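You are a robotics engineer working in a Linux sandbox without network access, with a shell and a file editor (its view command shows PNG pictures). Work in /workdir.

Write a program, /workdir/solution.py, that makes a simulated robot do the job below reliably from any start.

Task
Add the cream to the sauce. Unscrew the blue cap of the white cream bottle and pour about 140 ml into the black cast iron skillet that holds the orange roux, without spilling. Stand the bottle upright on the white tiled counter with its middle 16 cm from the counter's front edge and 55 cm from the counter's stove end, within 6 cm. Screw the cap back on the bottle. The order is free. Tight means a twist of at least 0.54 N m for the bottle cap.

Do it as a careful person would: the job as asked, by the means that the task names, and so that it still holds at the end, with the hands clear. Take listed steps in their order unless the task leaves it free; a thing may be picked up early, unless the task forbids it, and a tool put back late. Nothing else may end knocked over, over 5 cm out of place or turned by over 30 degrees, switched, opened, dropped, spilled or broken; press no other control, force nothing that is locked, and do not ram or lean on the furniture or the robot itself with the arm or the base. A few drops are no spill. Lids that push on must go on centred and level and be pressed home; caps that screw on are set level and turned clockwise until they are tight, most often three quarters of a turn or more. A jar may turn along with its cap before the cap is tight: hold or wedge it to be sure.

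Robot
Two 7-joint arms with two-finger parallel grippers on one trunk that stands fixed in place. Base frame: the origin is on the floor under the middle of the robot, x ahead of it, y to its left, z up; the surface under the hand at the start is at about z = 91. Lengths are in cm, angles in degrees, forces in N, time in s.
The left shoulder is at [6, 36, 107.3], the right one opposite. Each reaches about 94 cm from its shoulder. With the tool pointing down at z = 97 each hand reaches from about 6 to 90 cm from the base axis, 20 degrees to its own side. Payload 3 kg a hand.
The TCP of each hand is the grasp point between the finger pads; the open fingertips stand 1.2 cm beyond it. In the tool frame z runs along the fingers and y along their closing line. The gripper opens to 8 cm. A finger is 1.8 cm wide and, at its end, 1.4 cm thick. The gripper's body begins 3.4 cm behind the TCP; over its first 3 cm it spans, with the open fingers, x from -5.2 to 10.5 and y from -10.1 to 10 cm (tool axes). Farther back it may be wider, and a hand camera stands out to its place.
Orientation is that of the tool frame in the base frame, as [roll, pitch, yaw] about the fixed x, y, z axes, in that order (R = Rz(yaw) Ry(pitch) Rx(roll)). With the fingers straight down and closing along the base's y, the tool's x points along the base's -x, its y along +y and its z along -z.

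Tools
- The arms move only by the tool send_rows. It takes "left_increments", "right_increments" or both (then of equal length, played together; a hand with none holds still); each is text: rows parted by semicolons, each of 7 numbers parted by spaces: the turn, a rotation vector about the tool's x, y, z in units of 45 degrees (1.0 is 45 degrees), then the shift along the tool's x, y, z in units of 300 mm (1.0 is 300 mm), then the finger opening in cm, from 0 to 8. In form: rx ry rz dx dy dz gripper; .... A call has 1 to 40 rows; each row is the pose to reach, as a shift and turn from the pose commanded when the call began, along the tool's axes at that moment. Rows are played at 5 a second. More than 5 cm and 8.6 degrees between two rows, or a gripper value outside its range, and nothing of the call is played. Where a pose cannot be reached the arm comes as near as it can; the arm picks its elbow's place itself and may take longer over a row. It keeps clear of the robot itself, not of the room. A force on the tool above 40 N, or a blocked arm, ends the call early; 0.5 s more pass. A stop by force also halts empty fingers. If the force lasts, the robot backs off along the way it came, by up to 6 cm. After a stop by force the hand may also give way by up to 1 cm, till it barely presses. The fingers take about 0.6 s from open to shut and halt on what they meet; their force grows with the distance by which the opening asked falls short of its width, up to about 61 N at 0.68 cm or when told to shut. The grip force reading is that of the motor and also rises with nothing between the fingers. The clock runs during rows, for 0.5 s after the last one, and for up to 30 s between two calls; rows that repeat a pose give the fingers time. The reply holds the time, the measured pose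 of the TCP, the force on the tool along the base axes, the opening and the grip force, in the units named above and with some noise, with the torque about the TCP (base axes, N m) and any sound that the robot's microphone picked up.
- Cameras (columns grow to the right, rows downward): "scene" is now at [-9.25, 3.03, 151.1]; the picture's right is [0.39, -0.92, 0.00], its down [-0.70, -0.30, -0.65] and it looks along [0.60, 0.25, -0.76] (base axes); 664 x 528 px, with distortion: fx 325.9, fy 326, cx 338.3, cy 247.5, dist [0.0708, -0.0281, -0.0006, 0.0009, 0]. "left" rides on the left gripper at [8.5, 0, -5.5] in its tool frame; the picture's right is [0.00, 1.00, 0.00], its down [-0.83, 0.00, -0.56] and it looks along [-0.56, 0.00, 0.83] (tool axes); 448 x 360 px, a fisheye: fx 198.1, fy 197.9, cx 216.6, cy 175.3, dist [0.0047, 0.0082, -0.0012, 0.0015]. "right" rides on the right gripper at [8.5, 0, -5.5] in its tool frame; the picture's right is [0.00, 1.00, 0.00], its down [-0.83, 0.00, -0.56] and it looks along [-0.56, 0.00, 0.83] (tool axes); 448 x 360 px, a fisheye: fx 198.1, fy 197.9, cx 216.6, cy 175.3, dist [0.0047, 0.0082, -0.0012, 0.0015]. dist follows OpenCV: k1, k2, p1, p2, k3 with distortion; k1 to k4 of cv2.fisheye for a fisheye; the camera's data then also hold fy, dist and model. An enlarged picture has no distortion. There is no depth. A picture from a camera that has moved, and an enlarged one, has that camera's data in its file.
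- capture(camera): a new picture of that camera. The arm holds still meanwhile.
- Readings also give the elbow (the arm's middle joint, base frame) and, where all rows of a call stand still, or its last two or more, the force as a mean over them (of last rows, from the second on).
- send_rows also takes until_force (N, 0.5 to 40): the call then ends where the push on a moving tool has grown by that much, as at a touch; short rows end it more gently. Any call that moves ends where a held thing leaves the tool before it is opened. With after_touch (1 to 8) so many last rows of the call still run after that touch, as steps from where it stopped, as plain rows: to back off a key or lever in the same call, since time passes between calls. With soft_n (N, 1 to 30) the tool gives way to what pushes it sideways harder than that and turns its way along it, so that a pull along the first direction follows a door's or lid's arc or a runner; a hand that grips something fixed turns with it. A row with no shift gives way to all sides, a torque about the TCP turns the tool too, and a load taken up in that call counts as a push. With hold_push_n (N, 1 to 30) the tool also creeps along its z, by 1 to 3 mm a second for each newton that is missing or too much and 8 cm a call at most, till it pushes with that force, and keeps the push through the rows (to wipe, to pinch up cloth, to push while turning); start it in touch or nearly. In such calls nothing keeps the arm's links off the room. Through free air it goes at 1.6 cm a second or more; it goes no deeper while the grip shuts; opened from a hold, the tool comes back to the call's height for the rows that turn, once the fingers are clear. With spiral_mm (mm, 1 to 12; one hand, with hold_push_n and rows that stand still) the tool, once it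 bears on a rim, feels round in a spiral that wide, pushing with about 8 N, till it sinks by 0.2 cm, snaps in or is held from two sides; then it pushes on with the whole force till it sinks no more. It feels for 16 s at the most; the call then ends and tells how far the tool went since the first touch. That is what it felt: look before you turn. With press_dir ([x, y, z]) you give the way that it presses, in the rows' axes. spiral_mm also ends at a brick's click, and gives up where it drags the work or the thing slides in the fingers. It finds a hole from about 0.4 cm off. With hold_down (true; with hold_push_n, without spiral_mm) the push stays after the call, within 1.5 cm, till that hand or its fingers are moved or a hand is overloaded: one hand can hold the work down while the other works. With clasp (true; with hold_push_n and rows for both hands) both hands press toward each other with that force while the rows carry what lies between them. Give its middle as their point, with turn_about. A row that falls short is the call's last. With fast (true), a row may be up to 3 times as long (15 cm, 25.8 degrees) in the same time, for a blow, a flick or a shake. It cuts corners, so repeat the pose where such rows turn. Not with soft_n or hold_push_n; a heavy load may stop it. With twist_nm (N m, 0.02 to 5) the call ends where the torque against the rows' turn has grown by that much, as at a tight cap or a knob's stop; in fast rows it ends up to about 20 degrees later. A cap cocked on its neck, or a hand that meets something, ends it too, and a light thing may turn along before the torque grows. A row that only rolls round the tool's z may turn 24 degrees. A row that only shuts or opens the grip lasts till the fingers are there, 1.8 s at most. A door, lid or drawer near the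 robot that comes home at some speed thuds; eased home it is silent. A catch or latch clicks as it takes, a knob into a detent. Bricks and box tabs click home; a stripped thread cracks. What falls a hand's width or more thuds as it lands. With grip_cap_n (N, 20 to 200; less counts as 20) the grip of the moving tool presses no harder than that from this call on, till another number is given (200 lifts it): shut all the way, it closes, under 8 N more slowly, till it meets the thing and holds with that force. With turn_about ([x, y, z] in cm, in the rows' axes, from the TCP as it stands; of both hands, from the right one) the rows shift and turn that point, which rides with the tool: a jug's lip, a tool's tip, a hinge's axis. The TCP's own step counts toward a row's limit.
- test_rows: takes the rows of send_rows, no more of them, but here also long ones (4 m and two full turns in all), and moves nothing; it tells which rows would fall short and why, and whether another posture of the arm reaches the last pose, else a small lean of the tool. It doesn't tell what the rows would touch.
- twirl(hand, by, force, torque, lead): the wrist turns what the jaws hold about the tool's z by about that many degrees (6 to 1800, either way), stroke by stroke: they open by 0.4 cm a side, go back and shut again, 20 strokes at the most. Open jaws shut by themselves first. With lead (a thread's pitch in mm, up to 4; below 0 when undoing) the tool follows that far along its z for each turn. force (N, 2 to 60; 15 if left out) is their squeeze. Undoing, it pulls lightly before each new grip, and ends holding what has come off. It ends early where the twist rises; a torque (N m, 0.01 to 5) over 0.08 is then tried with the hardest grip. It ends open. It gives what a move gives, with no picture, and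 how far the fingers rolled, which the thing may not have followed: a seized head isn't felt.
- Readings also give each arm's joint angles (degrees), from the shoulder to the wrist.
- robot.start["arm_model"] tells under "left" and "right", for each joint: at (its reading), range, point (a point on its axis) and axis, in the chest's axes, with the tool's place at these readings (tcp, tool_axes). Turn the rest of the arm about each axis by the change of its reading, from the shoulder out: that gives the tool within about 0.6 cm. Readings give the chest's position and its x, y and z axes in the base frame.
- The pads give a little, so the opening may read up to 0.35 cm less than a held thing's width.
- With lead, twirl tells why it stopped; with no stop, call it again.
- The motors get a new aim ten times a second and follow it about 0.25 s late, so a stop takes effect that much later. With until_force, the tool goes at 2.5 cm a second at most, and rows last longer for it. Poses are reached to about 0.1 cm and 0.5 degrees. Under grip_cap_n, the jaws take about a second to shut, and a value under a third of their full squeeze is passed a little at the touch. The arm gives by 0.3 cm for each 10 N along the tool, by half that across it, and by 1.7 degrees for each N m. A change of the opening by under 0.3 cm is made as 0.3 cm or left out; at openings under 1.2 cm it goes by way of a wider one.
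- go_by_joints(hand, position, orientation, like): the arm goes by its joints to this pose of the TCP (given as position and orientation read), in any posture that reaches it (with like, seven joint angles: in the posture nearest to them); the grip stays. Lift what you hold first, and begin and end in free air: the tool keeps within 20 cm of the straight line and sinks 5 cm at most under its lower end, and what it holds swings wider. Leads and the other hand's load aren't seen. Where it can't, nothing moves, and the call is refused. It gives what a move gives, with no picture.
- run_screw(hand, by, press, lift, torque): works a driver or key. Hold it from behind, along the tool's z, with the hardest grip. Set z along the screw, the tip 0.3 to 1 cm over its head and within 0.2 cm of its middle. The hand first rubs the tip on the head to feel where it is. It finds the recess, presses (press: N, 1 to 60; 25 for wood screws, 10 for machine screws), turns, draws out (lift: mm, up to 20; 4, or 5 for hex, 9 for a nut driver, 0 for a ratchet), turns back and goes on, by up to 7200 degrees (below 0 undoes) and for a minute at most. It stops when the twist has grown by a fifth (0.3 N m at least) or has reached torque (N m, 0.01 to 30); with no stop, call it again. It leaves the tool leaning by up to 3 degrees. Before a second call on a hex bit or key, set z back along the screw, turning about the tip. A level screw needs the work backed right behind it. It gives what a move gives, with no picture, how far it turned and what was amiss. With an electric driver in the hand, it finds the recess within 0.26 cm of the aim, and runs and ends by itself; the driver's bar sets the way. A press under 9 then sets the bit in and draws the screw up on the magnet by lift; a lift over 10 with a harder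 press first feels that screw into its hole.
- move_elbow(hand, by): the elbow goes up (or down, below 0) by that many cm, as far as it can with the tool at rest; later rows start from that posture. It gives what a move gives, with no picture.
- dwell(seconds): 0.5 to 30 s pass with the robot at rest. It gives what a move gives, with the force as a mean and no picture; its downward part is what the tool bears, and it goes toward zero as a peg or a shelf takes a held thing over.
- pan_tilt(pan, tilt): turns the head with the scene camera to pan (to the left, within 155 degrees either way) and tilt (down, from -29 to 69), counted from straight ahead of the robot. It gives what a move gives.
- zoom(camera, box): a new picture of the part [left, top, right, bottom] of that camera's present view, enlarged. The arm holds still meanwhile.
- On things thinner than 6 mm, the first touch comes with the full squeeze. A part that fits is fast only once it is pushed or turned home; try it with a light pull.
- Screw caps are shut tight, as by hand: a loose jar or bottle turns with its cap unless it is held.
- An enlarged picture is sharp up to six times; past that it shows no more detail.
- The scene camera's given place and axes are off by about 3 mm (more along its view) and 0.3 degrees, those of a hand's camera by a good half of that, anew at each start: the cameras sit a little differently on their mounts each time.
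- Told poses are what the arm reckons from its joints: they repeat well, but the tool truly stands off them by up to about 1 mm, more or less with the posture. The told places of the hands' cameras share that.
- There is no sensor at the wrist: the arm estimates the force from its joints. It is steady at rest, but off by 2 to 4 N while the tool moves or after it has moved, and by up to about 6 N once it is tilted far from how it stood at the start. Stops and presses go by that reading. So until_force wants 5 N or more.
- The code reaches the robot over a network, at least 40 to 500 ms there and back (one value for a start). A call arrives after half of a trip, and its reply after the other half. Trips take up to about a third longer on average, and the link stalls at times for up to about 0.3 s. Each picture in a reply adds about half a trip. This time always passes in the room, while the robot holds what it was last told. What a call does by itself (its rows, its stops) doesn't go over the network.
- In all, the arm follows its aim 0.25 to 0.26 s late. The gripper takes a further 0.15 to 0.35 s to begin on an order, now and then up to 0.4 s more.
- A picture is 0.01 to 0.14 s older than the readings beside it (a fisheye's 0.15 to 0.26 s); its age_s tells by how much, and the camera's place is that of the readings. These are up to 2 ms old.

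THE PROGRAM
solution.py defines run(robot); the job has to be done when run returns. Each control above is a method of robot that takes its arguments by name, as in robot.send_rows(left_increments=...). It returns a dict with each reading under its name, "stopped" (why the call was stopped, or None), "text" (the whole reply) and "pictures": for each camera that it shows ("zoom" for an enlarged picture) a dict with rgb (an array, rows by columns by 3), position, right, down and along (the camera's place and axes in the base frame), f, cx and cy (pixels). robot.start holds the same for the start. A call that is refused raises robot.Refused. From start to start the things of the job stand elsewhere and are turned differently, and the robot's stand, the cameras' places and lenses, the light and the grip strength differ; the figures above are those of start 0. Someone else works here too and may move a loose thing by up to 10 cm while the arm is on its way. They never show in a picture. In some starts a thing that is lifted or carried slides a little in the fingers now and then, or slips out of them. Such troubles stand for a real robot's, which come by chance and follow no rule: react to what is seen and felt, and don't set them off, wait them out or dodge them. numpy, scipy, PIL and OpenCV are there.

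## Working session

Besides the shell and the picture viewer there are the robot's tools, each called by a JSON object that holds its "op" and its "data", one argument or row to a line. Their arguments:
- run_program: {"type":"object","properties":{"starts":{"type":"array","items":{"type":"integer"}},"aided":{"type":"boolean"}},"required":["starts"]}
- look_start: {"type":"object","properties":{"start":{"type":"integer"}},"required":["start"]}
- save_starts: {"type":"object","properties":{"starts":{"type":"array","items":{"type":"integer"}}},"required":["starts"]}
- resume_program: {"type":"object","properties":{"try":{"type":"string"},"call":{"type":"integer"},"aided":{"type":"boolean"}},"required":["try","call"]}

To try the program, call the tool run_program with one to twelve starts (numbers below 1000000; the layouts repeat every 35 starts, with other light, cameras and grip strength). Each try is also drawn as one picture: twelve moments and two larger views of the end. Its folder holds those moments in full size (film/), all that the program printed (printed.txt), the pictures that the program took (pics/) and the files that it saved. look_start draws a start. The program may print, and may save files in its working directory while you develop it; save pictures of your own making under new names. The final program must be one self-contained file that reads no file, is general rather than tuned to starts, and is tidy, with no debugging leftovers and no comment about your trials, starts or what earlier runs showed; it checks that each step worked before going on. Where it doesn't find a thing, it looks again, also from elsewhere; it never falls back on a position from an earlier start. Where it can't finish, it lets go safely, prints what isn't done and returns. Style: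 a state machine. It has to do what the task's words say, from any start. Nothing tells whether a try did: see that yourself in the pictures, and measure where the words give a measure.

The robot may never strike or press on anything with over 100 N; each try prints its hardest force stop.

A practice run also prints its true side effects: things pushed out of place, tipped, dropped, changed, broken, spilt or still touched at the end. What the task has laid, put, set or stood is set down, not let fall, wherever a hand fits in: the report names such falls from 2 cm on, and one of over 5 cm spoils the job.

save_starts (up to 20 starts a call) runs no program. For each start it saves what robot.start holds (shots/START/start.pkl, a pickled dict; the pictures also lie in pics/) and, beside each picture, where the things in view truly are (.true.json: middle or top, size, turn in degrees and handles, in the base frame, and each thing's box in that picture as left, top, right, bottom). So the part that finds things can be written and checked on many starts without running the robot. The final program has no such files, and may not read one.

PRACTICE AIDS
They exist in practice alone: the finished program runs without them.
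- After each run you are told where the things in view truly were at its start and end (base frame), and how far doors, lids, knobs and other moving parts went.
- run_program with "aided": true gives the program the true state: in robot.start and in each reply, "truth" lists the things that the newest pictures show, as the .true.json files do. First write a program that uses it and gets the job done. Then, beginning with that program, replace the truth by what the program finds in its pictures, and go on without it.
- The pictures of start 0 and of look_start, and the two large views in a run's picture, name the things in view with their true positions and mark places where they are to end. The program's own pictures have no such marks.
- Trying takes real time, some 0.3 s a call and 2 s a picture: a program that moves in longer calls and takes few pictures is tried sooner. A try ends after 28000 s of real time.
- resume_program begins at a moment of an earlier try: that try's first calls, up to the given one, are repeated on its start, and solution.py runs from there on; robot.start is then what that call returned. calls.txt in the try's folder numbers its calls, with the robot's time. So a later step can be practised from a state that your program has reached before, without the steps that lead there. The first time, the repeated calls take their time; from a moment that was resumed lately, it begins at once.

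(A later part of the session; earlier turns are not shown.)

```bash
cd /workdir; ls -R runs/003_start0; cut -c1-900 runs/003_start0/printed.txt | grep -v "^left_\(pos\|ori\|wid\|gra\|joi\|elb\)\|^chest\|^right_\(wid\|gra\|elb\)"; cat runs/003_start0/calls.txt
```

```text
runs/003_start0:
calls.txt
film
film.png
pics
printed.txt
solution.py

runs/003_start0/film:
00_0s.png
01_0s.png
02_2s.png
03_2s.png
04_2s.png
05_4s.png
06_4s.png
07_9s.png
08_9s.png
09_9s.png
10_13s.png
11_13s.png

runs/003_start0/pics:
000_left.json
000_left.png
000_right.json
000_right.png
000_scene.json
000_scene.png
002_scene.json
002_scene.png
003_zoom.json
003_zoom.png
005_scene.json
005_scene.png
/workdir/runs/003_start0 ['Refused', 'start']
dict_keys(['stopped', 'text', 't', 'left_position', 'left_orientation', 'left_contact_force', 'left_torque', 'left_width', 'left_grasp_force', 'left_joint angles', 'left_elbow', 'right_position', 'right_orientation', 'right_contact_force', 'right_torque', 'right_width', 'right_grasp_force', 'right_joint angles', 'right_elbow', 'chest position', 'chest axes', 'head pan, tilt', 'truth', 'pictures', 'arm_model'])
[{'name': 'crema bottle', 'centre': [87.7, 2.1, 101.2], 'size': [7.5, 7.5, 18.1], 'yaw': -86.0, 'tilt': 0, 'foot_top_z': [92.2, 110.3]}, {'name': 'cast iron skillet', 'centre': [29.3, 20.7, 93.5], 'size': [38.6, 25.4, 5.0], 'yaw': 98.0, 'tilt': 0, 'foot_top_z': [91.0, 96.0], 'handles': [[27.6, 33.7, 95.1]]}, {'name': 'front counter', 'top': [30.0, -37.0, 91.0], 'size': [124.0, 23.0], 'yaw': -90.0}]
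t: 1.4
left_contact_force: [0.0, 0.1, 0.1]
left_torque: [-0.01, 0.0, 0.0]
right_position: [49.18, -19.22, 133.21]
right_orientation: [180.0, 0.0, 180.0]
right_contact_force: [-0.2, 0.6, 0.0]
right_torque: [-0.08, -0.04, 0.02]
right_joint angles: [11.4, -13.4, 8.1, 94.5, 1.9, 98.7, 19.6]
head pan, tilt: [0.1, 40.1] dict_keys(['stopped', 'text', 't', 'left_position', 'left_orientation', 'left_contact_force', 'left_torque', 'left_width', 'left_grasp_force', 'left_joint angles', 'left_elbow', 'right_position', 'right_orientation', 'right_contact_force', 'right_torque', 'right_width', 'right_grasp_force', 'right_joint angles', 'right_elbow', 'chest position', 'chest axes', 'head pan, tilt', 'truth', 'pictures']) dict_keys([])
taken dict_keys(['stopped', 'text', 'taken', 'truth', 'pictures'])
6.02 times; it has an f, cx and cy of its own {'position': array([-7.9000e+00,  1.0000e-02,  1.5241e+02]), 'right': array([ 0.0015, -1.    ,  0.    ]), 'down': array([-0.6438, -0.001 , -0.7652]), 'along': array([ 0.7652,  0.0012, -0.6438]), 'f': 1960.9, 'cx': 369.6, 'cy': 676.6, 'age_s': 0.016, 'rgb': (524, 664, 3)}
t: 6.5
left_contact_force: [-0.1, -0.1, -0.1]
left_mean force: [-0.02, -0.02, -0.04]
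left_torque: [0.02, -0.01, 0.0]
right_position: [49.18, -19.22, 133.21]
right_orientation: [180.0, 0.0, 180.0]
right_contact_force: [-0.3, 0.6, 0.0]
right_mean force: [-0.25, 0.62, -0.03]
right_torque: [-0.06, -0.05, 0.01]
right_joint angles: [11.4, -13.4, 8.1, 94.5, 1.9, 98.7, 19.6]
head pan, tilt: [0.1, 5.0]
t: 9.2
left_contact_force: [0.0, 0.1, 0.0]
left_mean force: [-0.02, -0.06, -0.03]
left_torque: [0.0, 0.0, 0.0]
right_position: [49.18, -19.22, 133.21]
right_orientation: [180.0, 0.0, 180.0]
right_contact_force: [-0.2, 0.6, 0.0]
right_mean force: [-0.27, 0.63, -0.06]
right_torque: [-0.06, -0.04, 0.02]
right_joint angles: [11.4, -13.4, 8.1, 94.5, 1.9, 98.7, 19.6]
head pan, tilt: [0.1, 5.0]
t: 11.9
left_contact_force: [0.1, -0.1, -0.1]
left_mean force: [0.0, -0.08, -0.08]
left_torque: [0.02, 0.01, 0.0]
right_position: [49.18, -19.22, 133.21]
right_orientation: [180.0, 0.0, 180.0]
right_contact_force: [-0.2, 0.6, -0.1]
right_mean force: [-0.27, 0.6, -0.05]
right_torque: [-0.06, -0.02, 0.01]
right_joint angles: [11.4, -13.4, 8.1, 94.5, 1.9, 98.7, 19.6]
head pan, tilt: [0.1, 5.0]
t: 12.8
left_contact_force: [-0.1, -0.2, 0.0]
left_torque: [0.02, -0.01, 0.01]
right_position: [49.17, -19.23, 131.7]
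right_orientation: [180.0, 0.0, 180.0]
right_contact_force: [-0.1, -1.0, 0.3]
right_torque: [0.18, -0.05, -0.03]
right_joint angles: [11.4, -14.3, 8.1, 97.8, 2.1, 96.4, 19.5]
right joints allow a turn about the tool's z of: [100.0, -230.0]
head pan, tilt: [0.1, 5.0] dict_keys([]) dict_keys(['stopped', 'text', 't', 'left_position', 'left_orientation', 'left_contact_force', 'left_torque', 'left_width', 'left_grasp_force', 'left_joint angles', 'left_elbow', 'right_position', 'right_orientation', 'right_contact_force', 'right_torque', 'right_width', 'right_grasp_force', 'right_joint angles', 'right_elbow', "right joints allow a turn about the tool's z of", 'chest position', 'chest axes', 'head pan, tilt', 'truth', 'pictures'])
{'stopped': None, 'text': 'right hand would fall short: row 2 (row 2: the arm is stretched; short by 39.7 cm and 0.0 degrees; no clear posture reaches the last pose from here)', 'right hand would fall short': 'row 2 (row 2: the arm is stretched; short by 39.7 cm and 0.0 degrees; no clear posture reaches the last pose from here)', 'truth': [{'name': 'crema bottle', 'centre': [87.7, 2.1, 101.2], 'size': [7.5, 7.5, 18.1], 'yaw': -86.0, 'tilt': 0, 'foot_top_z': [92.2, 110.3]}, {'name': 'cast iron skillet', 'centre': [29.3, 20.7, 93.5], 'size': [38.6, 25.4, 5.0], 'yaw': 98.0, 'tilt': 0, 'foot_top_z': [91.0, 96.0], 'handles': [[27.6, 33.7, 95.1]]}, {'name': 'front counter', 'top': [30.0, -37.0, 91.0], 'size': [124.0, 23.0], 'yaw': -90.0}, {'name': 'sausage slice', 'centre': [64.8, 21.2, 94.7], 'size': [3.1, 2.9, 0.6], 'yaw': -47.0, 'tilt': 4, 'foot_top_z': [94.3, 95.2]}, {'name': 'sausage slic
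1 1.4 s pan_tilt
2 1.6 s capture
3 1.9 s zoom
4 3.5 s pan_tilt
5 3.7 s capture
6 6.5 s dwell
7 9.2 s dwell
8 11.9 s dwell
9 12.8 s send_rows
10 13.0 s test_rows
```

View /workdir/runs/003_start0/pics/003_zoom.png

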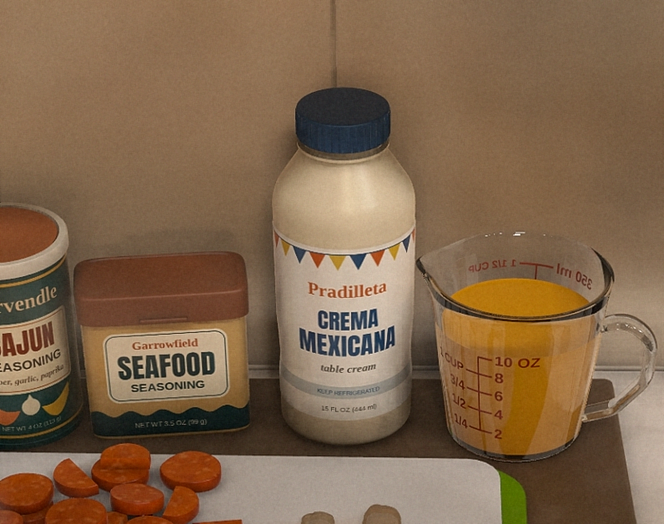

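View /workdir/runs/003_start0/film.png

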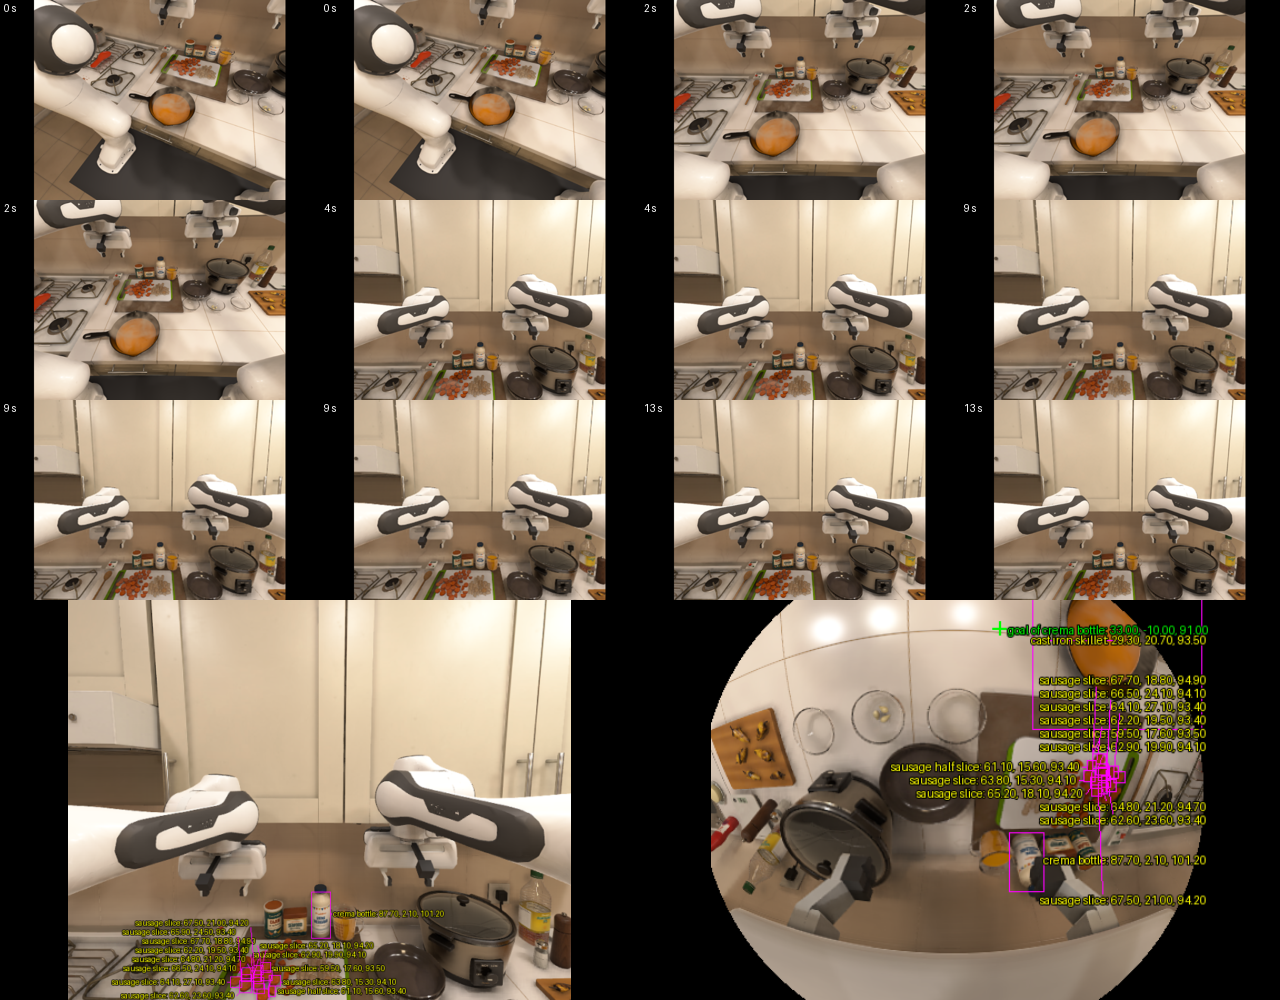

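View /workdir/runs/003_start0/pics/005_scene.png

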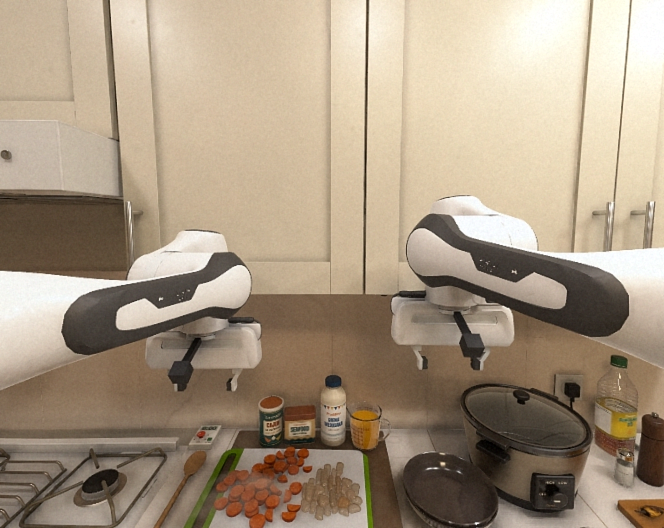

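```bash
mkdir -p /workdir/dev; cd /workdir/dev; cat > kin.py <<'EOF'
import numpy as np, pickle
from scipy.spatial.transform import Rotation as Rot
class Arm:
    def __init__(s, start, hand):
        m=start['arm_model'][hand]
        s.at=np.array(m['at']); s.rng=np.array(m['range'])
        s.pt=np.array(m['point'])+start['chest position']
        s.ax=np.array(m['axis']); s.ax/=np.linalg.norm(s.ax,axis=1)[:,None]
        s.tcp=np.array(m['tcp'])+start['chest position']
        s.R=Rot.from_matrix(np.array(m['tool_axes']).T).as_matrix()
    def fk(s,q):
        R=np.eye(3);t=np.zeros(3);P=[];A=[]
        for i in range(7):
            P.append(R@s.pt[i]+t);A.append(R@s.ax[i])
            Ri=Rot.from_rotvec(s.ax[i]*np.radians(q[i]-s.at[i])).as_matrix()
            t=t+R@(s.pt[i]-Ri@s.pt[i]);R=R@Ri
        return R@s.tcp+t,R@s.R,np.array(P),np.array(A)
    def ik(s,p,R,q0,it=200):
        q=np.array(q0,float)
        for _ in range(it):
            pp,RR,P,A=s.fk(q)
            e=np.r_[(p-pp)/30,Rot.from_matrix(R@RR.T).as_rotvec()]
            if np.linalg.norm(e)<1e-4:break
            J=np.r_[np.cross(A,pp-P).T/30,A.T]
            dq=J.T@np.linalg.solve(J@J.T+1e-3*np.eye(6),e)
            dq*=min(1,0.2/np.abs(dq).max())
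            q=np.clip(q+np.degrees(dq),s.rng[:,0],s.rng[:,1])
        return q,np.linalg.norm(e[:3])*30,np.degrees(np.linalg.norm(e[3:]))
def aim(yaw,pitch):
    y,p=np.radians([yaw,pitch])
    z=np.array([np.cos(y)*np.cos(p),np.sin(y)*np.cos(p),-np.sin(p)])
    x=np.array([np.cos(y)*np.sin(p),np.sin(y)*np.sin(p),np.cos(p)])
    return np.c_[x,np.cross(z,x),z]
EOF
cat > t1.py <<'EOF'
from kin import *
np.set_printoptions(precision=1,suppress=True,linewidth=200)
st=pickle.load(open('../shots/0/start.pkl','rb'))
R=Arm(st,'right');L=Arm(st,'left')
for h,A,p in [('right',R,[92.6,-2.9,109.3]),('left',L,[92.6,2.1,109.3]),('left',L,[87.6,2.1,109.3])]:
    p=np.array(p);d=p-A.pt[0];yaw=np.degrees(np.arctan2(d[1],d[0]))
    for pitch in [10,23,35,45,55]:
        q,e,er=A.ik(p,aim(yaw,pitch),[20,60,0,50,0,20,-180])
        print(h,pitch,q,round(e,2),round(er,1),A.fk(q)[2][[3,5]].ravel())
print()
rng=np.random.default_rng(0)
for g in [[33,-10,99],[38,-25,99],[38,-5,99]]:
  for yaw in [45,60,75,90,110]:
    sols=[]
    for k in range(30):
        q0=[rng.uniform(-40,40),rng.uniform(-20,30),rng.uniform(-30,30),150,rng.uniform(-150,150),rng.uniform(0,120),rng.uniform(-200,110)]
        q,e,er=R.ik(np.array(g,float),aim(yaw,0),q0)
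        if e<.05 and er<.1: sols.append((-R.fk(q)[2][3][2],q))
    sols.sort(key=lambda a:a[0])
    seen=[]
    for z,q in sols:
        if all(np.abs(q-s).max()>80 for s in seen):
            seen.append(q);print(g,yaw,q,R.fk(q)[2][[3,5]].ravel())
EOF
python3 t1.py
```

```text
right 10 [  20.9   67.    -0.    46.6   -0.1  -13.6 -179.9] 0.0 0.0 [ 36.2 -24.5 112.1  72.1 -10.7 104.2]
right 23 [  20.9   60.1    0.1   51.7   -0.2    1.2 -179.9] 0.0 0.0 [ 35.4 -24.8 115.9  71.6 -11.  109.3]
right 35 [  20.8   59.9    0.1   45.1   -0.2   19.9 -179.9] 0.0 0.0 [ 35.4 -24.8 116.   72.1 -10.8 114. ]
right 45 [  20.9   65.6   -0.1   29.5    0.1   39.7 -180. ] 0.82 0.3 [ 36.1 -24.5 112.8  72.5 -10.6 117.6]
right 55 [  20.9   62.7   -0.1   30.7    0.1   50.7 -180. ] 2.91 0.9 [ 35.8 -24.6 114.5  72.  -10.8 120.4]
left 10 [  21.4   68.5   -0.    43.8   -0.1  -12.3 -179.9] 0.0 0.0 [ 36.2  24.2 111.2  72.2  10.1 104.2]
left 23 [  21.3   61.3    0.1   49.6   -0.3    2.2 -179.8] 0.0 0.0 [ 35.5  24.5 115.2  71.7  10.3 109.3]
left 35 [  21.3   61.6    0.2   42.1   -0.3   21.3 -179.9] 0.0 0.0 [ 35.6  24.5 115.1  72.1  10.1 114. ]
left 45 [  21.4   66.2   -0.1   28.6    0.1   39.9 -180. ] 1.11 0.4 [ 36.   24.2 112.5  72.3  10.  117.5]
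left 55 [  21.4   63.    -0.1   30.3    0.1   50.8 -180. ] 3.17 1.0 [ 35.7  24.4 114.3  71.8  10.2 120.3]
left 10 [  22.5   53.4    0.    71.7    0.   -25.1 -180. ] 0.0 0.0 [ 34.   24.4 119.5  67.4  10.5 104.2]
left 23 [  22.5   47.6   -0.    74.3   -0.3   -8.8 -179.7] 0.0 0.0 [ 32.7  24.9 122.5  66.8  10.8 109.3]
left 35 [  22.4   45.4    0.3   71.    -0.5    8.6 -179.7] 0.0 0.0 [ 32.1  25.2 123.6  67.3  10.6 114. ]
left 45 [  22.3   46.5    0.4   63.5   -0.5   25.  -179.7] 0.0 0.0 [ 32.4  25.1 123.1  68.3  10.1 117.7]
left 55 [  22.3   52.1    0.5   48.5   -0.5   44.4 -179.8] 0.0 0.0 [ 33.7  24.5 120.2  70.    9.5 121.2]

[33, -10, 99] 90 [ 13.  -10.1  -0.5 168.5 101.7  85.3  21.2] [  8.5 -35.5 139.9  29.8 -30.7 107.2]
[33, -10, 99] 90 [118.7  54.7 -94.9 172.9 133.6 131.   41.5] [  1.   -9.8 126.1  27.2 -30.7 105.6]
[33, -10, 99] 90 [ -64.3   69.7   55.2  154.5 -112.   -33.  -181.2] [ 25.7 -61.2 113.9  32.8 -30.7  90.2]
[33, -10, 99] 90 [ 106.3  -90.6 -111.4  145.5 -164.   -19.8 -125.8] [ 22.2 -64.1 104.   40.1 -30.7  93.9]
[33, -10, 99] 110 [ 13.4  -0.   -3.6 156.3  80.7  94.1  23.4] [ 14.1 -34.6 138.9  36.8 -30.6 107.1]
[33, -10, 99] 110 [100.3  53.5 -89.8 156.8 105.2 142.5  25.7] [  9.6  -9.5 126.1  36.5 -30.8 106.9]
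[33, -10, 99] 110 [ 105.6   94.7  -72.4  163.4 -164.   168.7   87.7] [  5.2  -3.7 102.2  31.8 -32.5  99.3]
[38, -25, 99] 45 [  57.1  -98.5 -126.3  163.7 -164.    -1.6 -143.1] [ -5.  -65.2  97.8  27.1 -43.4  92. ]
[38, -25, 99] 60 [  70.8  -90.1 -115.6  154.  -164.   -16.8 -130.5] [  2.6 -68.3 103.7  33.5 -46.3  93.3]
[38, -25, 99] 75 [-20.5  -9.3   1.4 167.6  86.2  91.7  21.6] [  8.9 -36.9 139.8  29.5 -44.2 107.2]
[38, -25, 99] 75 [  82.9  -84.2 -111.9  144.2 -164.   -31.5 -124.8] [  9.7 -68.4 107.4  39.6 -46.9  94. ]
[38, -25, 99] 90 [-11.2  -1.5  -7.5 158.1  72.7  97.1  22.4] [ 13.  -38.5 139.1  34.7 -45.7 107.1]
[38, -25, 99] 90 [  76.6   95.4  -70.1  164.6 -157.2  178.9   92.2] [ 20.8  -7.4 101.5  29.2 -45.7  98.7]
[38, -25, 99] 110 [-21.    7.5   6.  145.5  57.7 104.5  23.1] [ 17.8 -39.6 137.5  41.8 -45.6 107.1]
[38, -25, 99] 110 [ 65.5  56.9 -84.  140.6  74.5 151.5   2.6] [ 24.6 -14.9 123.8  44.7 -44.6 107.8]
[38, -5, 99] 60 [ 32.2 -10.9   2.3 168.2 152.6  69.8  10.6] [  7.6 -34.6 139.9  26.2 -22.1 107.7]
[38, -5, 99] 60 [ 152.2   29.3 -107.6  170.2  164.    79.5   32. ] [ -2.1 -22.8 136.1  23.6 -20.6 106.5]
[38, -5, 99] 60 [ -28.9  -82.4  105.6  170.2 -164.    79.5   79.8] [-17.8 -13.8 109.3  20.2 -18.6 100.6]
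[38, -5, 99] 75 [ 20.5  -7.    5.4 164.4 128.9  75.9  17.8] [  9.8 -33.8 139.7  30.  -24.3 107.4]
[38, -5, 99] 75 [ -42.5  -87.9  108.3  169.7 -164.   107.6   84.5] [-12.1  -8.8 105.8  24.2 -22.7  99.8]
[38, -5, 99] 90 [  6.3  -1.3  13.5 157.7 108.3  82.5  22.3] [ 13.1 -33.3 139.1  34.7 -25.7 107.1]
[38, -5, 99] 90 [ 93.2  -4.1 -73.6 157.5 106.7  78.8  21.3] [ 13.9 -35.5 139.   34.8 -25.7 107.2]
[38, -5, 99] 90 [ -53.    71.8   58.1  144.8 -103.5  -33.  -182. ] [ 30.5 -56.9 113.   37.7 -25.7  90.2]
[38, -5, 99] 90 [ 124.9  -75.6 -120.5  144.  -108.1  -29.4 -178.9] [ 29.9 -57.9 111.1  38.2 -25.7  90.2]
[38, -5, 99] 90 [ -57.9  -92.8  107.8  164.6 -164.   133.2   87.3] [ -4.1  -5.2 103.3  29.2 -25.7  99.4]
[38, -5, 99] 90 [ 122.1   92.7  -72.2  164.6 -164.   133.2   87.3] [ -4.1  -5.2 103.3  29.2 -25.7  99.4]
[38, -5, 99] 110 [ 16.7   7.5  -0.6 146.   86.5  91.8  26.5] [ 17.8 -32.5 137.6  41.4 -25.8 106.9]
[38, -5, 99] 110 [ 99.3  62.6 -84.7 149.1 124.8 145.3  39.9] [  9.5  -6.6 121.2  39.8 -26.4 105.8]
[38, -5, 99] 110 [ 105.3   97.2  -75.6  153.  -164.   158.6   89.9] [  5.5  -3.9 101.3  36.8 -27.5  99. ]
```

```bash
cd /workdir/dev; cat > base.py <<'EOF'
import numpy as np, cv2, pickle
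from scipy.spatial.transform import Rotation as Rot
np.set_printoptions(precision=2,suppress=True,linewidth=200)
UP=np.array([0,0,1.])
EOF
sed -n '3,$p' kin.py >> base.py
cat >> base.py <<'EOF'
FLIP=np.diag([-1.,-1,1])
class Rig:
    def __init__(s,robot):
        s.r=robot;s.last=dict(robot.start)
        s.grip={h:(8. if s.last[h+'_width']>7.8 else 0.) for h in('left','right')}
        s.model={h:Arm(robot.start,h) for h in('left','right')} if 'arm_model' in robot.start else None
    def call(s,name,**k):
        r=getattr(s.r,name)(**k)
        s.last.update(r)
        if r['stopped']:print('STOPPED',name,r['stopped'])
        ex=[l for l in r['text'].split('\n') if not l.startswith(('t:','left_','right_','chest','head','taken','left joints','right joints')) and 'times; it has' not in l]
        if ex:print('  [',name,']',ex)
        return r
    def pose(s,h):
        return np.array(s.last[h+'_position']),Rot.from_euler('xyz',s.last[h+'_orientation'],degrees=True).as_matrix()
    def rows(s,h,poses):
        p0,R0=s.pose(h)
        return '; '.join(' '.join('%.5f'%v for v in [*(Rot.from_matrix(R0.T@R).as_rotvec(degrees=True)/45),*(R0.T@(p-p0)/30),s.grip[h]]) for p,R in poses)
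    def play(s,h,poses,**k):
        for i in range(0,len(poses),40):
            r=s.call('send_rows',**{h+'_increments':s.rows(h,poses[i:i+40])},**k)
            if r['stopped']:break
        return r
    def line(s,h,p,R=None,step=3.5,turn=6.):
        p0,R0=s.pose(h);R=R0 if R is None else R;p=np.array(p,float)
        w=Rot.from_matrix(R@R0.T).as_rotvec()
        n=int(np.ceil(1.5*max(np.linalg.norm(p-p0)/step,np.degrees(np.linalg.norm(w))/turn,0.1)))
        u=np.arange(1,n+1)/n;u=u*u*(3-2*u)
        return [(p0+a*(p-p0),Rot.from_rotvec(a*w).as_matrix()@R0) for a in u]
    def move(s,h,p,R=None,step=4.5,turn=8.,**k):
        return s.play(h,s.line(h,p,R,step,turn),**k)
    def jaws(s,h,w,n=2,**k):
        s.grip[h]=w
        return s.play(h,[s.pose(h)]*n,**k)
    def joints(s,h,p,R,like):
        return s.call('go_by_joints',hand=h,position=[float(a) for a in p],orientation=[float(a) for a in Rot.from_matrix(R).as_euler('xyz',degrees=True)],like=[float(a) for a in like])
    def show(s,tag,h):
        L=s.last
        print(tag,'t',L['t'],h,L[h+'_position'],L[h+'_orientation'],'F',L[h+'_contact_force'],'T',L[h+'_torque'],'w',L[h+'_width'],L[h+'_grasp_force'],'q',L[h+'_joint angles'])
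    def truth(s,n):
        return next((t for t in s.last.get('truth',[]) if t['name']==n),None)
    def cap(s,c): return s.call('capture',camera=c)['pictures'][c]
    def zoomat(s,P,half):
        p=s.scene
        d=np.array(P)-p['position']; x=d@p['right']/(d@p['along']); y=d@p['down']/(d@p['along'])
        k=p['dist']; r2=x*x+y*y; f=1+k[0]*r2+k[1]*r2*r2
        u,v=p['cx']+p['f']*x*f, p['cy']+p['fy']*y*f
        return s.call('zoom',camera='scene',box=[int(u-half),int(v-half*.8),int(u+half),int(v+half*.8)])['pictures']['zoom']
EOF
cat > e1.py <<'EOF'
def run(robot):
    g=Rig(robot)
    b=g.truth('crema bottle');c=g.truth('front counter')
    goal=np.array([c['top'][0]+3,c['top'][1]+27,91.])
    cap=np.array([*b['centre'][:2],109.4])
    g.call('pan_tilt',pan=0,tilt=45)
    h='right'
    d=cap-g.model[h].pt[0];yaw=np.degrees(np.arctan2(d[1],d[0]))
    R=aim(yaw,33)@FLIP;fw=aim(yaw,0)[:,2]
    g.move(h,cap-10*fw+3*UP,R);g.show('pre',h)
    g.cap(h);g.scene=g.cap('scene')
    g.move(h,cap-5*fw,R);g.show('pre',h);g.cap(h)
    g.move(h,cap,R,step=2);g.show('at',h);g.cap(h);g.zoomat(cap-5*UP,80)
    g.jaws(h,0);g.show('shut',h)
    g.move(h,cap+6*UP-1*fw,R,step=2);g.show('lift',h);g.cap(h);print(g.truth('crema bottle'))
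    g.move(h,[60,cap[1]-3,cap[2]+6],aim(60,33)@FLIP,step=3);g.show('mid',h);g.cap('scene');print(g.truth('crema bottle'))
    R2=aim(90,33)@FLIP
    print(g.call('test_rows',right_increments=g.rows(h,g.line(h,goal+24*UP,R2)))['text'])
    g.move(h,goal+24*UP,R2,step=3);g.show('over',h);g.cap('scene');print(g.truth('crema bottle'))
    g.move(h,goal+19*UP,R2,step=2);g.show('low',h)
    g.move(h,goal+16*UP,R2,step=.4,until_force=7);g.show('down',h);print(g.truth('crema bottle'))
    g.jaws(h,8);g.show('open',h);g.cap(h);print(g.truth('crema bottle'))
    p,_=g.pose(h)
    g.move(h,p-8*R2[:,2]);g.show('back',h);g.cap(h)
    g.zoomat(goal+9*UP,80)
    print([t for t in g.last['truth'] if 'sausage' not in t['name']])
EOF
cat base.py e1.py > ../solution.py
cat > t2.py <<'EOF'
from base import *
st=pickle.load(open('../shots/0/start.pkl','rb'))
R=Arm(st,'right');L=Arm(st,'left')
for A,cap,goal,yaws in [(R,[87.7,2.1,115],[33,-10,108],[45,70,90,110]),(R,[92.7,-12.9,115],[38,-25,108],[45,70,90,110]),(L,[87.7,2.1,115],[33,-10,108],[-30,-60,-90]),(L,[92.7,7.1,115],[38,-5,108],[-30,-60,-90])]:
  cap=np.array(cap);goal=np.array(goal)
  for y1 in yaws:
    d=cap-A.pt[0];yaw=np.degrees(np.arctan2(d[1],d[0]))
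    q,e,er=A.ik(cap,aim(yaw,33)@FLIP,[20,60,0,50,0,20,0])
    print('yaw',y1)
    for i,u in enumerate(np.linspace(0,1,21)):
        q,e,er=A.ik(cap+u*(goal-cap),aim(yaw+u*(y1-yaw),33)@FLIP,q)
        if i%5==0:print('  ',q.round(),round(e,2),round(er,1))
EOF
python3 t2.py
```

```text
yaw 45
   [25. 48.  1. 60. -1. 16.  1.] 0.0 0.0
   [ 18.  21.  10. 107.   1.  -4.  -5.] 0.0 0.0
   [-33.   5.  60. 136. -18. -15.  10.] 0.0 0.0
   [-27. -21.  44. 153. -61. -33.  55.] 0.0 0.0
   [  2. -40.  17. 174. -69. -33.  58.] 0.38 0.4
yaw 70
   [25. 48.  1. 60. -1. 16.  1.] 0.0 0.0
   [  0.  23.  31. 106.   6.  -3. -19.] 0.0 0.0
   [-56.  22.  89. 135.   3. -10. -29.] 0.0 0.0
   [-90.  35. 120. 159.  -5. -10. -32.] 0.0 0.0
   [-105.   58.  117.  174.  -62.    3.    2.] 0.84 0.8
yaw 90
   [25. 48.  1. 60. -1. 16.  1.] 0.0 0.0
   [-10.  26.  43. 106.   9.  -1. -29.] 0.0 0.0
   [-59.  32.  92. 134.   7.  -3. -45.] 0.0 0.0
   [-84.  47. 113. 155.  -1.   5. -52.] 0.0 0.0
   [-101.   65.  122.  173.   -6.   20.  -57.] 0.0 0.0
yaw 110
   [25. 48.  1. 60. -1. 16.  1.] 0.0 0.0
   [-17.  29.  51. 105.  11.   2. -38.] 0.0 0.0
   [-59.  38.  93. 131.   9.   7. -58.] 0.0 0.0
   [-80.  52. 109. 149.   2.  21. -67.] 0.0 0.0
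   [-94.  66. 116. 162.  -2.  40. -74.] 0.0 0.0
yaw 45
   [15. 46. -1. 62.  1. 15. -1.] 0.0 0.0
   [ -7.  21.  26. 108.   8.  -4. -18.] 0.0 0.0
   [-76.  19.  94. 138.   3. -12. -25.] 0.0 0.0
   [-117.   35.  128.  163.   -4.  -12.  -29.] 0.0 0.0
   [-128.   98.  102.  174.  -85.   42.    9.] 4.73 4.5
yaw 70
   [15. 46. -1. 62.  1. 15. -1.] 0.0 0.0
   [-22.  24.  43. 108.  12.  -2. -31.] 0.0 0.0
   [-77.  31.  96. 136.  10.  -3. -47.] 0.0 0.0
   [-107.   49.  117.  158.    1.    6.  -54.] 0.0 0.0
   [-133.   73.  122.  174.   -8.   31.  -60.] 1.44 1.4
yaw 90
   [15. 46. -1. 62.  1. 15. -1.] 0.0 0.0
   [-29.  27.  52. 107.  14.   1. -40.] 0.0 0.0
   [-77.  37.  96. 133.  12.   6. -60.] 0.0 0.0
   [-104.   53.  112.  152.    5.   23.  -69.] 0.0 0.0
   [-125.   69.  118.  165.   -1.   49.  -78.] 0.0 0.0
yaw 110
   [15. 46. -1. 62.  1. 15. -1.] 0.0 0.0
   [-35.  30.  58. 106.  15.   5. -47.] 0.0 0.0
   [-77.  41.  95. 129.  14.  17. -69.] 0.0 0.0
   [-99.  54. 108. 144.   7.  40. -81.] 0.0 0.0
   [-114.   65.  113.  153.    1.   66.  -90.] 0.0 0.0
yaw -30
   [22. 43.  0. 68. -1. 12.  0.] 0.0 0.0
   [ 40.  23. -14. 104.  -5.  -3.  11.] 0.0 0.0
   [ 95.  16. -62. 127.  -3. -11.  19.] 0.0 0.0
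   [144.  24. -96. 143.  10. -13.  21.] 0.0 0.0
   [164.  40. -94. 148.  55.  -5.  -0.] 2.92 3.1
yaw -60
   [22. 43.  0. 68. -1. 12.  0.] 0.0 0.0
   [ 18.  22.  12. 105.   1.  -3.  -6.] 0.0 0.0
   [ -3.  11.  40. 128.  -1. -13.  -7.] 0.0 0.0
   [-34.  -3.  71. 141. -38. -21.  31.] 0.0 0.0
   [-18. -20.  64. 151. -48. -31.  50.] 0.0 0.0
yaw -90
   [22. 43.  0. 68. -1. 12.  0.] 0.0 0.0
   [ -1.  26.  34. 104.   6.  -2. -22.] 0.0 0.0
   [-36.  26.  77. 126.   5.  -6. -35.] 0.0 0.0
   [-51.  33.  97. 142.  -1.  -7. -40.] 0.0 0.0
   [-50.  39. 105. 152.  -5.  -6. -42.] 0.0 0.0
yaw -30
   [19. 52. -0. 52.  0. 19. -0.] 0.0 0.0
   [29. 26. -7. 99. -3. -1.  6.] 0.0 0.0
   [ 70.  14. -41. 125.  -2. -12.  12.] 0.0 0.0
   [137.  14. -93. 143.  22. -17.   1.] 0.0 0.0
   [ 164.   32. -112.  157.    6.  -14.   31.] 3.93 4.3
yaw -60
   [19. 52. -0. 52.  0. 19. -0.] 0.0 0.0
   [ 11.  27.  15.  98.   3.  -1. -11.] 0.0 0.0
   [-18.  16.  51. 125.   4. -11. -18.] 0.0 0.0
   [-59.  13.  98. 144.  -7. -18. -10.] 0.0 0.0
   [-83.  16. 133. 158.  -1. -23. -13.] 0.0 0.0
yaw -90
   [19. 52. -0. 52.  0. 19. -0.] 0.0 0.0
   [ -4.  29.  33.  98.   8.   1. -27.] 0.0 0.0
   [-40.  30.  76. 122.  10.  -2. -45.] 0.0 0.0
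   [-57.  38.  98. 140.   5.  -1. -51.] 0.0 0.0
   [-60.  45. 107. 152.   1.   2. -55.] 0.0 0.0
```

```bash
cd /workdir/dev; cat > t2.py <<'EOF'
from base import *
st=pickle.load(open('../shots/0/start.pkl','rb'))
R=Arm(st,'right');L=Arm(st,'left')
for A,sg,cap,goal,y1 in [(R,1,[87.7,2.1,109.3],[33,-10,108],100),(R,1,[92.7,-2.9,109.3],[38,-15,108],100),(R,1,[92.7,-12.9,109.3],[38,-25,108],100),(L,-1,[87.7,2.1,109.3],[33,-10,108],-90),(L,-1,[92.7,2.1,109.3],[38,-10,108],-90),(L,-1,[92.7,7.1,109.3],[38,-5,108],-90)]:
  cap=np.array(cap);goal=np.array(goal)
  for pitch in [0,8]:
    d=cap-A.pt[0];yaw=np.degrees(np.arctan2(d[1],d[0]))+sg*15
    fw=aim(yaw,0)[:,2]
    q,e,er=A.ik(cap,aim(yaw,pitch),[20,60,0,50,100,30,80])
    print(cap,'yaw',yaw,'pitch',pitch, 'pre',A.ik(cap-12*fw+3*UP,aim(yaw,pitch),q)[0].round())
    for i,u in enumerate(np.linspace(0,1,21)):
        q,e,er=A.ik(cap+u*(goal-cap),aim(yaw+u*(y1-yaw),pitch),q)
        if i%10==0:print('  ',q.round(),round(e,2),round(er,1),A.fk(q)[2][[3,5]].ravel().round())
# neighbours from the close-up
import json
p=json.load(open('../runs/003_start0/pics/003_zoom.json'))
def ray(u,v): return np.array(p['along'])+np.array(p['right'])*(u-p['cx'])/p['f']+np.array(p['down'])*(v-p['cy'])/p['f']
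def at(u,v,ax,val): r=ray(u,v);o=np.array(p['position']);return o+r*(val-o[ax])/r[ax]
print('bottle front foot',at(345,446,2,92.2),'cup front foot',at(512,461,2,92.2),'tin',at(170,437,2,92.2),'board back',at(600,378,2,92.2))
print('cup top',at(520,270,0,86.5),'tin top',at(160,275,0,86),'can top',at(10,230,0,87),'cap top',at(342,108,0,87.7),'cap front top',at(342,129,0,85.27),'cap front bot',at(342,155,0,85.27))
EOF
python3 t2.py
```

```text
[ 87.7   2.1 109.3] yaw 40.00153473848316 pitch 0 pre [ 11.  25.  11.  96. 145.  34.  25.]
   [ 20.  52.   9.  57. 137.  22.  34.] 0.0 0.0 [ 34. -25. 121.  69.  -7. 117.]
   [  5.   7.  14. 129. 119.  63.  36.] 0.0 0.0 [ 18. -33. 138.  48. -22. 116.]
   [  1. -24.   9. 164.  92.  93.  39.] 0.0 0.0 [  1. -35. 140.  31. -31. 115.]
[ 87.7   2.1 109.3] yaw 40.00153473848316 pitch 8 pre [ 16.  25.   8.  93. 136.  24.  36.]
   [ 24.  52.   5.  54. 119.  14.  54.] 0.0 0.0 [ 33. -23. 120.  68.  -5. 117.]
   [ 10.   5.  11. 127. 114.  55.  42.] 0.0 0.0 [ 17. -33. 138.  48. -20. 118.]
   [  7. -28.   5. 164.  88.  85.  44.] 0.0 0.0 [ -2. -36. 139.  30. -30. 117.]
[ 92.7  -2.9 109.3] yaw 35.8956681352146 pitch 0 pre [  6.  30.  13.  89. 143.  31.  26.]
   [ 19.  63.   6.  38. 125.  17.  48.] 0.0 0.0 [ 36. -25. 114.  72. -10. 115.]
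   [ -3.  12.  15. 123. 114.  64.  39.] 0.0 0.0 [ 20. -34. 137.  52. -26. 116.]
   [-10. -15.   9. 156.  83.  99.  38.] 0.0 0.0 [  6. -35. 140.  36. -36. 115.]
[ 92.7  -2.9 109.3] yaw 35.8956681352146 pitch 8 pre [ 12.  30.   8.  86. 133.  22.  38.]
   [ 24.  63.  -1.  38. 105.  13.  74.] 0.0 0.0 [ 35. -23. 114.  71.  -8. 115.]
   [  4.  10.  10. 122. 108.  57.  45.] 0.0 0.0 [ 19. -34. 137.  52. -25. 118.]
   [ -2. -19.   3. 156.  79.  91.  42.] 0.0 0.0 [  3. -35. 140.  36. -35. 117.]
[ 92.7 -12.9 109.3] yaw 29.91907692859477 pitch 0 pre [  4.  24.   7.  98. 145.  35.  26.]
   [ 11.  50.   6.  59. 139.  23.  34.] 0.0 0.0 [ 35. -29. 121.  72. -19. 117.]
   [ -6.   9.   7. 128. 109.  72.  41.] 0.0 0.0 [ 19. -36. 137.  51. -35. 115.]
   [-16. -12.  -3. 153.  67. 107.  35.] 0.0 0.0 [  8. -37. 140.  37. -46. 115.]
[ 92.7 -12.9 109.3] yaw 29.91907692859477 pitch 8 pre [  9.  24.   4.  94. 136.  26.  36.]
   [ 15.  51.   2.  56. 123.  15.  53.] 0.0 0.0 [ 35. -28. 121.  72. -17. 117.]
   [ -1.   6.   4. 127. 103.  64.  46.] 0.0 0.0 [ 18. -36. 138.  51. -34. 118.]
   [-11. -17.  -6. 153.  64. 101.  39.] 0.0 0.0 [  5. -37. 140.  36. -45. 118.]
[ 87.7   2.1 109.3] yaw -37.53515953521324 pitch 0 pre [ 10.  22.   9. 101. 146.  36.  25.]
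   [ 17.  47.   8.  65. 141.  25.  30.] 0.0 0.0 [ 33.  27. 123.  69.  11. 117.]
   [ 13.  11.  17. 123. 135.  51.  28.] 0.0 0.0 [ 19.  30. 137.  47.  13. 116.]
   [ 22. -11.  26. 150. 132.  65.  32.] 0.0 0.0 [  6.  32. 140.  28.  11. 115.]
[ 87.7   2.1 109.3] yaw -37.53515953521324 pitch 8 pre [ 14.  22.   6.  97. 138.  26.  35.]
   [ 21.  47.   5.  62. 126.  16.  47.] 0.0 0.0 [ 33.  25. 123.  68.   9. 118.]
   [ 18.  10.  14. 121. 129.  42.  35.] 0.0 0.0 [ 18.  30. 137.  47.  11. 119.]
   [ 27. -13.  23. 148. 126.  55.  38.] 0.0 0.0 [  5.  33. 140.  28.  10. 118.]
[ 92.7   2.1 109.3] yaw -36.35567034392239 pitch 0 pre [  6.  30.  14.  88. 143.  30.  26.]
   [ 20.  65.   6.  35. 123.  16.  51.] 0.0 0.0 [ 36.  24. 113.  72.   9. 115.]
   [  8.  18.  22. 114. 130.  48.  30.] 0.0 0.0 [ 23.  31. 135.  52.  13. 116.]
   [ 12.  -5.  30. 144. 126.  66.  33.] 0.0 0.0 [ 10.  31. 139.  33.  11. 115.]
[ 92.7   2.1 109.3] yaw -36.35567034392239 pitch 8 pre [ 13.  30.   8.  85. 133.  22.  39.]
   [ 25.  65.  -2.  36. 103.  13.  77.] 0.0 0.0 [ 35.  23. 113.  71.   7. 114.]
   [ 15.  17.  16. 112. 124.  40.  38.] 0.0 0.0 [ 22.  30. 135.  52.  11. 118.]
   [ 20.  -7.  24. 142. 121.  56.  39.] 0.0 0.0 [  8.  32. 140.  32.  10. 118.]
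[ 92.7   7.1 109.3] yaw -33.43494882292201 pitch 0 pre [  6.  27.  10.  93. 144.  33.  26.]
   [ 15.  56.   7.  50. 133.  20.  39.] 0.0 0.0 [ 35.  27. 118.  72.  14. 116.]
   [  7.  14.  17. 119. 129.  53.  32.] 0.0 0.0 [ 21.  32. 136.  51.  17. 116.]
   [ 12. -10.  24. 150. 121.  71.  35.] 0.0 0.0 [  7.  32. 140.  33.  16. 115.]
[ 92.7   7.1 109.3] yaw -33.43494882292201 pitch 8 pre [ 11.  27.   6.  90. 135.  24.  37.]
   [ 20.  57.   2.  48. 114.  14.  62.] 0.0 0.0 [ 35.  25. 118.  72.  12. 116.]
   [ 12.  13.  13. 117. 123.  44.  39.] 0.0 0.0 [ 20.  31. 136.  51.  16. 118.]
   [ 18. -13.  20. 149. 116.  62.  41.] 0.0 0.0 [  6.  33. 140.  32.  15. 117.]
bottle front foot [83.52  1.52 92.2 ] cup front foot [82.05 -7.66 92.2 ] tin [84.41 11.29 92.2 ] board back [ 90.69 -13.25  92.2 ]
cup top [ 86.5   -7.9  101.46] tin top [ 86.    11.35 101.41] can top [ 87.    19.25 103.53] cap top [ 87.7    1.57 110.03] cap front top [ 85.27   1.54 110.  ] cap front bot [ 85.27   1.56 108.61]
```

```bash
cd /workdir/dev; cat > e1.py <<'EOF'
def run(robot):
    g=Rig(robot)
    b=g.truth('crema bottle');c=g.truth('front counter')
    goal=np.array([c['top'][0]+3,c['top'][1]+27,91.])
    cap=np.array([*b['centre'][:2],109.5])
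    g.call('pan_tilt',pan=0,tilt=45)
    h='right'
    d=cap-g.model[h].pt[0];yaw=np.degrees(np.arctan2(d[1],d[0]))+15
    R=aim(yaw,0);fw=R[:,2]
    g.move(h,[55,-18,122],aim(60,0));g.show('pre0',h)
    g.move(h,cap-10*fw+2*UP,R);g.show('pre',h)
    g.cap(h);g.scene=g.cap('scene')
    g.move(h,cap-5*fw,R);g.show('pre',h);g.cap(h)
    g.move(h,cap-.3*fw,R,step=2);g.show('at',h);g.cap(h);g.zoomat(cap-5*UP,80)
    g.jaws(h,0);g.show('shut',h)
    g.move(h,cap+6*UP-1*fw,R,step=2);g.show('lift',h);g.cap(h);print(g.truth('crema bottle'))
    g.move(h,[60,cap[1]-3,cap[2]+6],aim(65,0),step=3);g.show('mid',h);g.cap('scene');print(g.truth('crema bottle'))
    R2=aim(100,0);fw=R2[:,2]
    g.move(h,goal+24*UP,R2,step=3);g.show('over',h);g.cap('scene');print(g.truth('crema bottle'))
    g.move(h,goal+19*UP,R2,step=2);g.show('low',h)
    g.move(h,goal+16*UP,R2,step=.4,until_force=6);g.show('down',h);print(g.truth('crema bottle'))
    g.jaws(h,8);g.show('open',h);g.cap(h);print(g.truth('crema bottle'))
    p,_=g.pose(h)
    g.move(h,p-7*fw);g.show('back',h);g.cap(h)
    g.zoomat(goal+9*UP,80)
    b=g.truth('crema bottle');print(b)
    body=np.array([*b['centre'][:2],99.])
    g.move(h,body-7*fw,R2);g.show('prebody',h);g.cap(h)
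    g.move(h,body-.55*fw,R2,step=1,until_force=8);g.show('body',h);g.cap(h);print(g.truth('crema bottle'))
    g.jaws(h,0);g.show('shut',h);g.cap(h);print(g.truth('crema bottle'))
    g.zoomat(goal+9*UP,110);g.cap('scene')
EOF
cat base.py e1.py > ../solution.py
```

```text
(no output)
```

{"op": "run_program", "data": {
  "starts": [0],
  "aided": true
}}

```text
start 0: the program ran to its end; ended at 42 s after 32 calls; force stops 0; side effects: crema is still touched; picture: runs/004_start0/film.png
truly, at the start (base frame, cm): crema bottle middle [87.7, 2.1, 101.2], turned -86.0 degrees; cast iron skillet middle [29.3, 20.7, 93.5], turned 98.0 degrees; front counter top [30.0, -37.0, 91.0], turned -90.0 degrees; sausage slice middle [64.8, 21.2, 94.7], turned -47.0 degrees; sausage slice middle [62.9, 19.9, 94.1], turned -156.0 degrees; sausage slice middle [59.5, 17.6, 93.5], turned -23.0 degrees; sausage slice middle [62.6, 23.6, 93.4], turned 111.0 degrees; sausage slice middle [62.2, 19.5, 93.4], turned 44.0 degrees; sausage slice middle [64.1, 27.1, 93.4], turned -173.0 degrees; sausage slice middle [66.5, 24.1, 94.1], turned 70.0 degrees; sausage half slice middle [61.1, 15.6, 93.4], turned 100.0 degrees; sausage slice middle [65.2, 18.1, 94.2], turned -64.0 degrees; sausage slice middle [67.7, 18.8, 94.9], turned -114.0 degrees; sausage slice middle [63.8, 15.3, 94.1], turned 3.0 degrees; sausage slice middle [65.9, 24.5, 93.4], turned -148.0 degrees; sausage slice middle [67.5, 21.0, 94.2], turned 162.0 degrees
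truly, at the end (base frame, cm): crema bottle middle [31.2, -10.4, 100.1], turned -25.0 degrees; cast iron skillet middle [29.3, 20.7, 93.5], turned 98.0 degrees; front counter top [30.0, -37.0, 91.0], turned -90.0 degrees; bottle cap middle [31.3, -10.4, 108.7], turned -25.0 degrees; prep bowl middle [50.9, -18.5, 93.2], turned -90.0 degrees; garlic clove middle [49.3, -33.8, 91.9], turned -120.0 degrees; prep bowl middle [50.5, -34.2, 93.2], turned -60.0 degrees; garlic clove middle [51.4, -33.4, 91.9], turned 120.0 degrees; garlic clove middle [50.7, -35.4, 91.9], turned 0.0 degrees; shrimp piece middle [63.1, -3.1, 93.6], turned -61.0 degrees; shrimp piece middle [62.4, -0.8, 93.5], turned -102.0 degrees; shrimp piece middle [63.6, -0.8, 94.5], turned -121.0 degrees; shrimp piece middle [63.3, 1.1, 93.6], turned 176.0 degrees; shrimp piece middle [62.0, 4.5, 93.6], turned 179.0 degrees; shrimp piece middle [62.8, 2.8, 93.5], turned 176.0 degrees; shrimp piece middle [65.2, -3.8, 93.6], turned -115.0 degrees
t 25.8 right [33.02, -10.05, 114.95] [-54.3, -89.9, -25.8] F [0.5, 2.8, -5.8] T [0.12, -0.24, -0.09] w 4.59 59.7 q [12.2, -34.1, -1.6, 162.9, 89.9, 88.8, 51.3]
{'name': 'crema bottle', 'centre': [32.9, -9.9, 106.8], 'size': [7.5, 7.5, 18.1], 'yaw': -26.0, 'tilt': 0, 'foot_top_z': [97.7, 115.8]}
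low t 27.6 right [33.01, -10.05, 109.98] [-47.3, -89.9, -32.8] F [-0.9, 3.3, -4.2] T [-0.24, -0.34, -0.15] w 4.59 59.2 q [12.4, -26.7, -1.9, 164.3, 90.0, 88.9, 42.5]
STOPPED send_rows stopped in row 9 (right hand): the force on the tool changed by as much as was asked; the commanded pose now lies on the row's line, as far along as the tool got
  [ send_rows ] ["stopped in row 9 (right hand): the force on the tool changed by as much as was asked; the commanded pose now lies on the row's line, as far along as the tool got"]
down t 30.0 right [33.02, -10.03, 108.27] [93.8, -89.9, -173.5] F [-0.2, 3.5, -4.2] T [-0.24, -0.35, -0.14] w 4.59 59.3 q [12.5, -23.7, -2.0, 164.3, 89.8, 89.1, 39.2]
{'name': 'crema bottle', 'centre': [33.0, -9.8, 100.1], 'size': [7.5, 7.5, 18.1], 'yaw': -26.0, 'tilt': 0, 'foot_top_z': [91.0, 109.2]}
open t 31.5 right [33.02, -10.02, 108.28] [92.1, -89.8, -171.9] F [-0.8, 2.6, -3.0] T [-0.06, -0.3, -0.22] w 7.99 0.2 q [12.5, -23.7, -2.0, 164.3, 89.8, 89.1, 39.1]
{'name': 'crema bottle', 'centre': [31.3, -10.2, 100.1], 'size': [7.5, 7.5, 18.1], 'yaw': -30.0, 'tilt': 0, 'foot_top_z': [91.0, 109.1]}
back t 33.1 right [34.14, -16.86, 108.31] [95.3, -89.8, -175.1] F [-0.1, 2.1, -0.7] T [-0.07, -0.27, -0.21] w 7.99 0.0 q [5.6, -22.4, -10.0, 162.8, 76.9, 95.8, 38.8]
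{'name': 'crema bottle', 'centre': [31.2, -10.4, 100.0], 'size': [7.5, 7.5, 18.1], 'yaw': -25.0, 'tilt': 0, 'foot_top_z': [91.0, 109.1]}
prebody t 35.2 right [32.45, -17.31, 98.98] [75.0, -89.8, -154.8] F [-0.4, 3.4, 0.2] T [-0.15, -0.37, -0.06] w 7.99 0.0 q [6.0, -6.1, -10.9, 163.8, 75.6, 94.7, 21.4]
body t 39.0 right [31.37, -10.94, 98.96] [-78.1, -89.8, -2.1] F [-1.3, 1.9, -1.2] T [-0.07, -0.38, -0.27] w 7.99 0.0 q [12.9, -7.5, -3.9, 165.7, 89.2, 89.9, 22.1]
{'name': 'crema bottle', 'centre': [31.2, -10.4, 100.0], 'size': [7.5, 7.5, 18.1], 'yaw': -25.0, 'tilt': 0, 'foot_top_z': [91.0, 109.1]}
shut t 41.3 right [31.34, -10.94, 98.96] [113.2, -90.0, 166.6] F [-1.7, 1.7, -1.0] T [-0.06, -0.45, -0.23] w 7.34 60.7 q [12.9, -7.5, -3.9, 165.7, 89.2, 89.8, 21.9]
{'name': 'crema bottle', 'centre': [31.2, -10.4, 100.1], 'size': [7.5, 7.5, 18.1], 'yaw': -25.0, 'tilt': 0, 'foot_top_z': [91.0, 109.1]}
```

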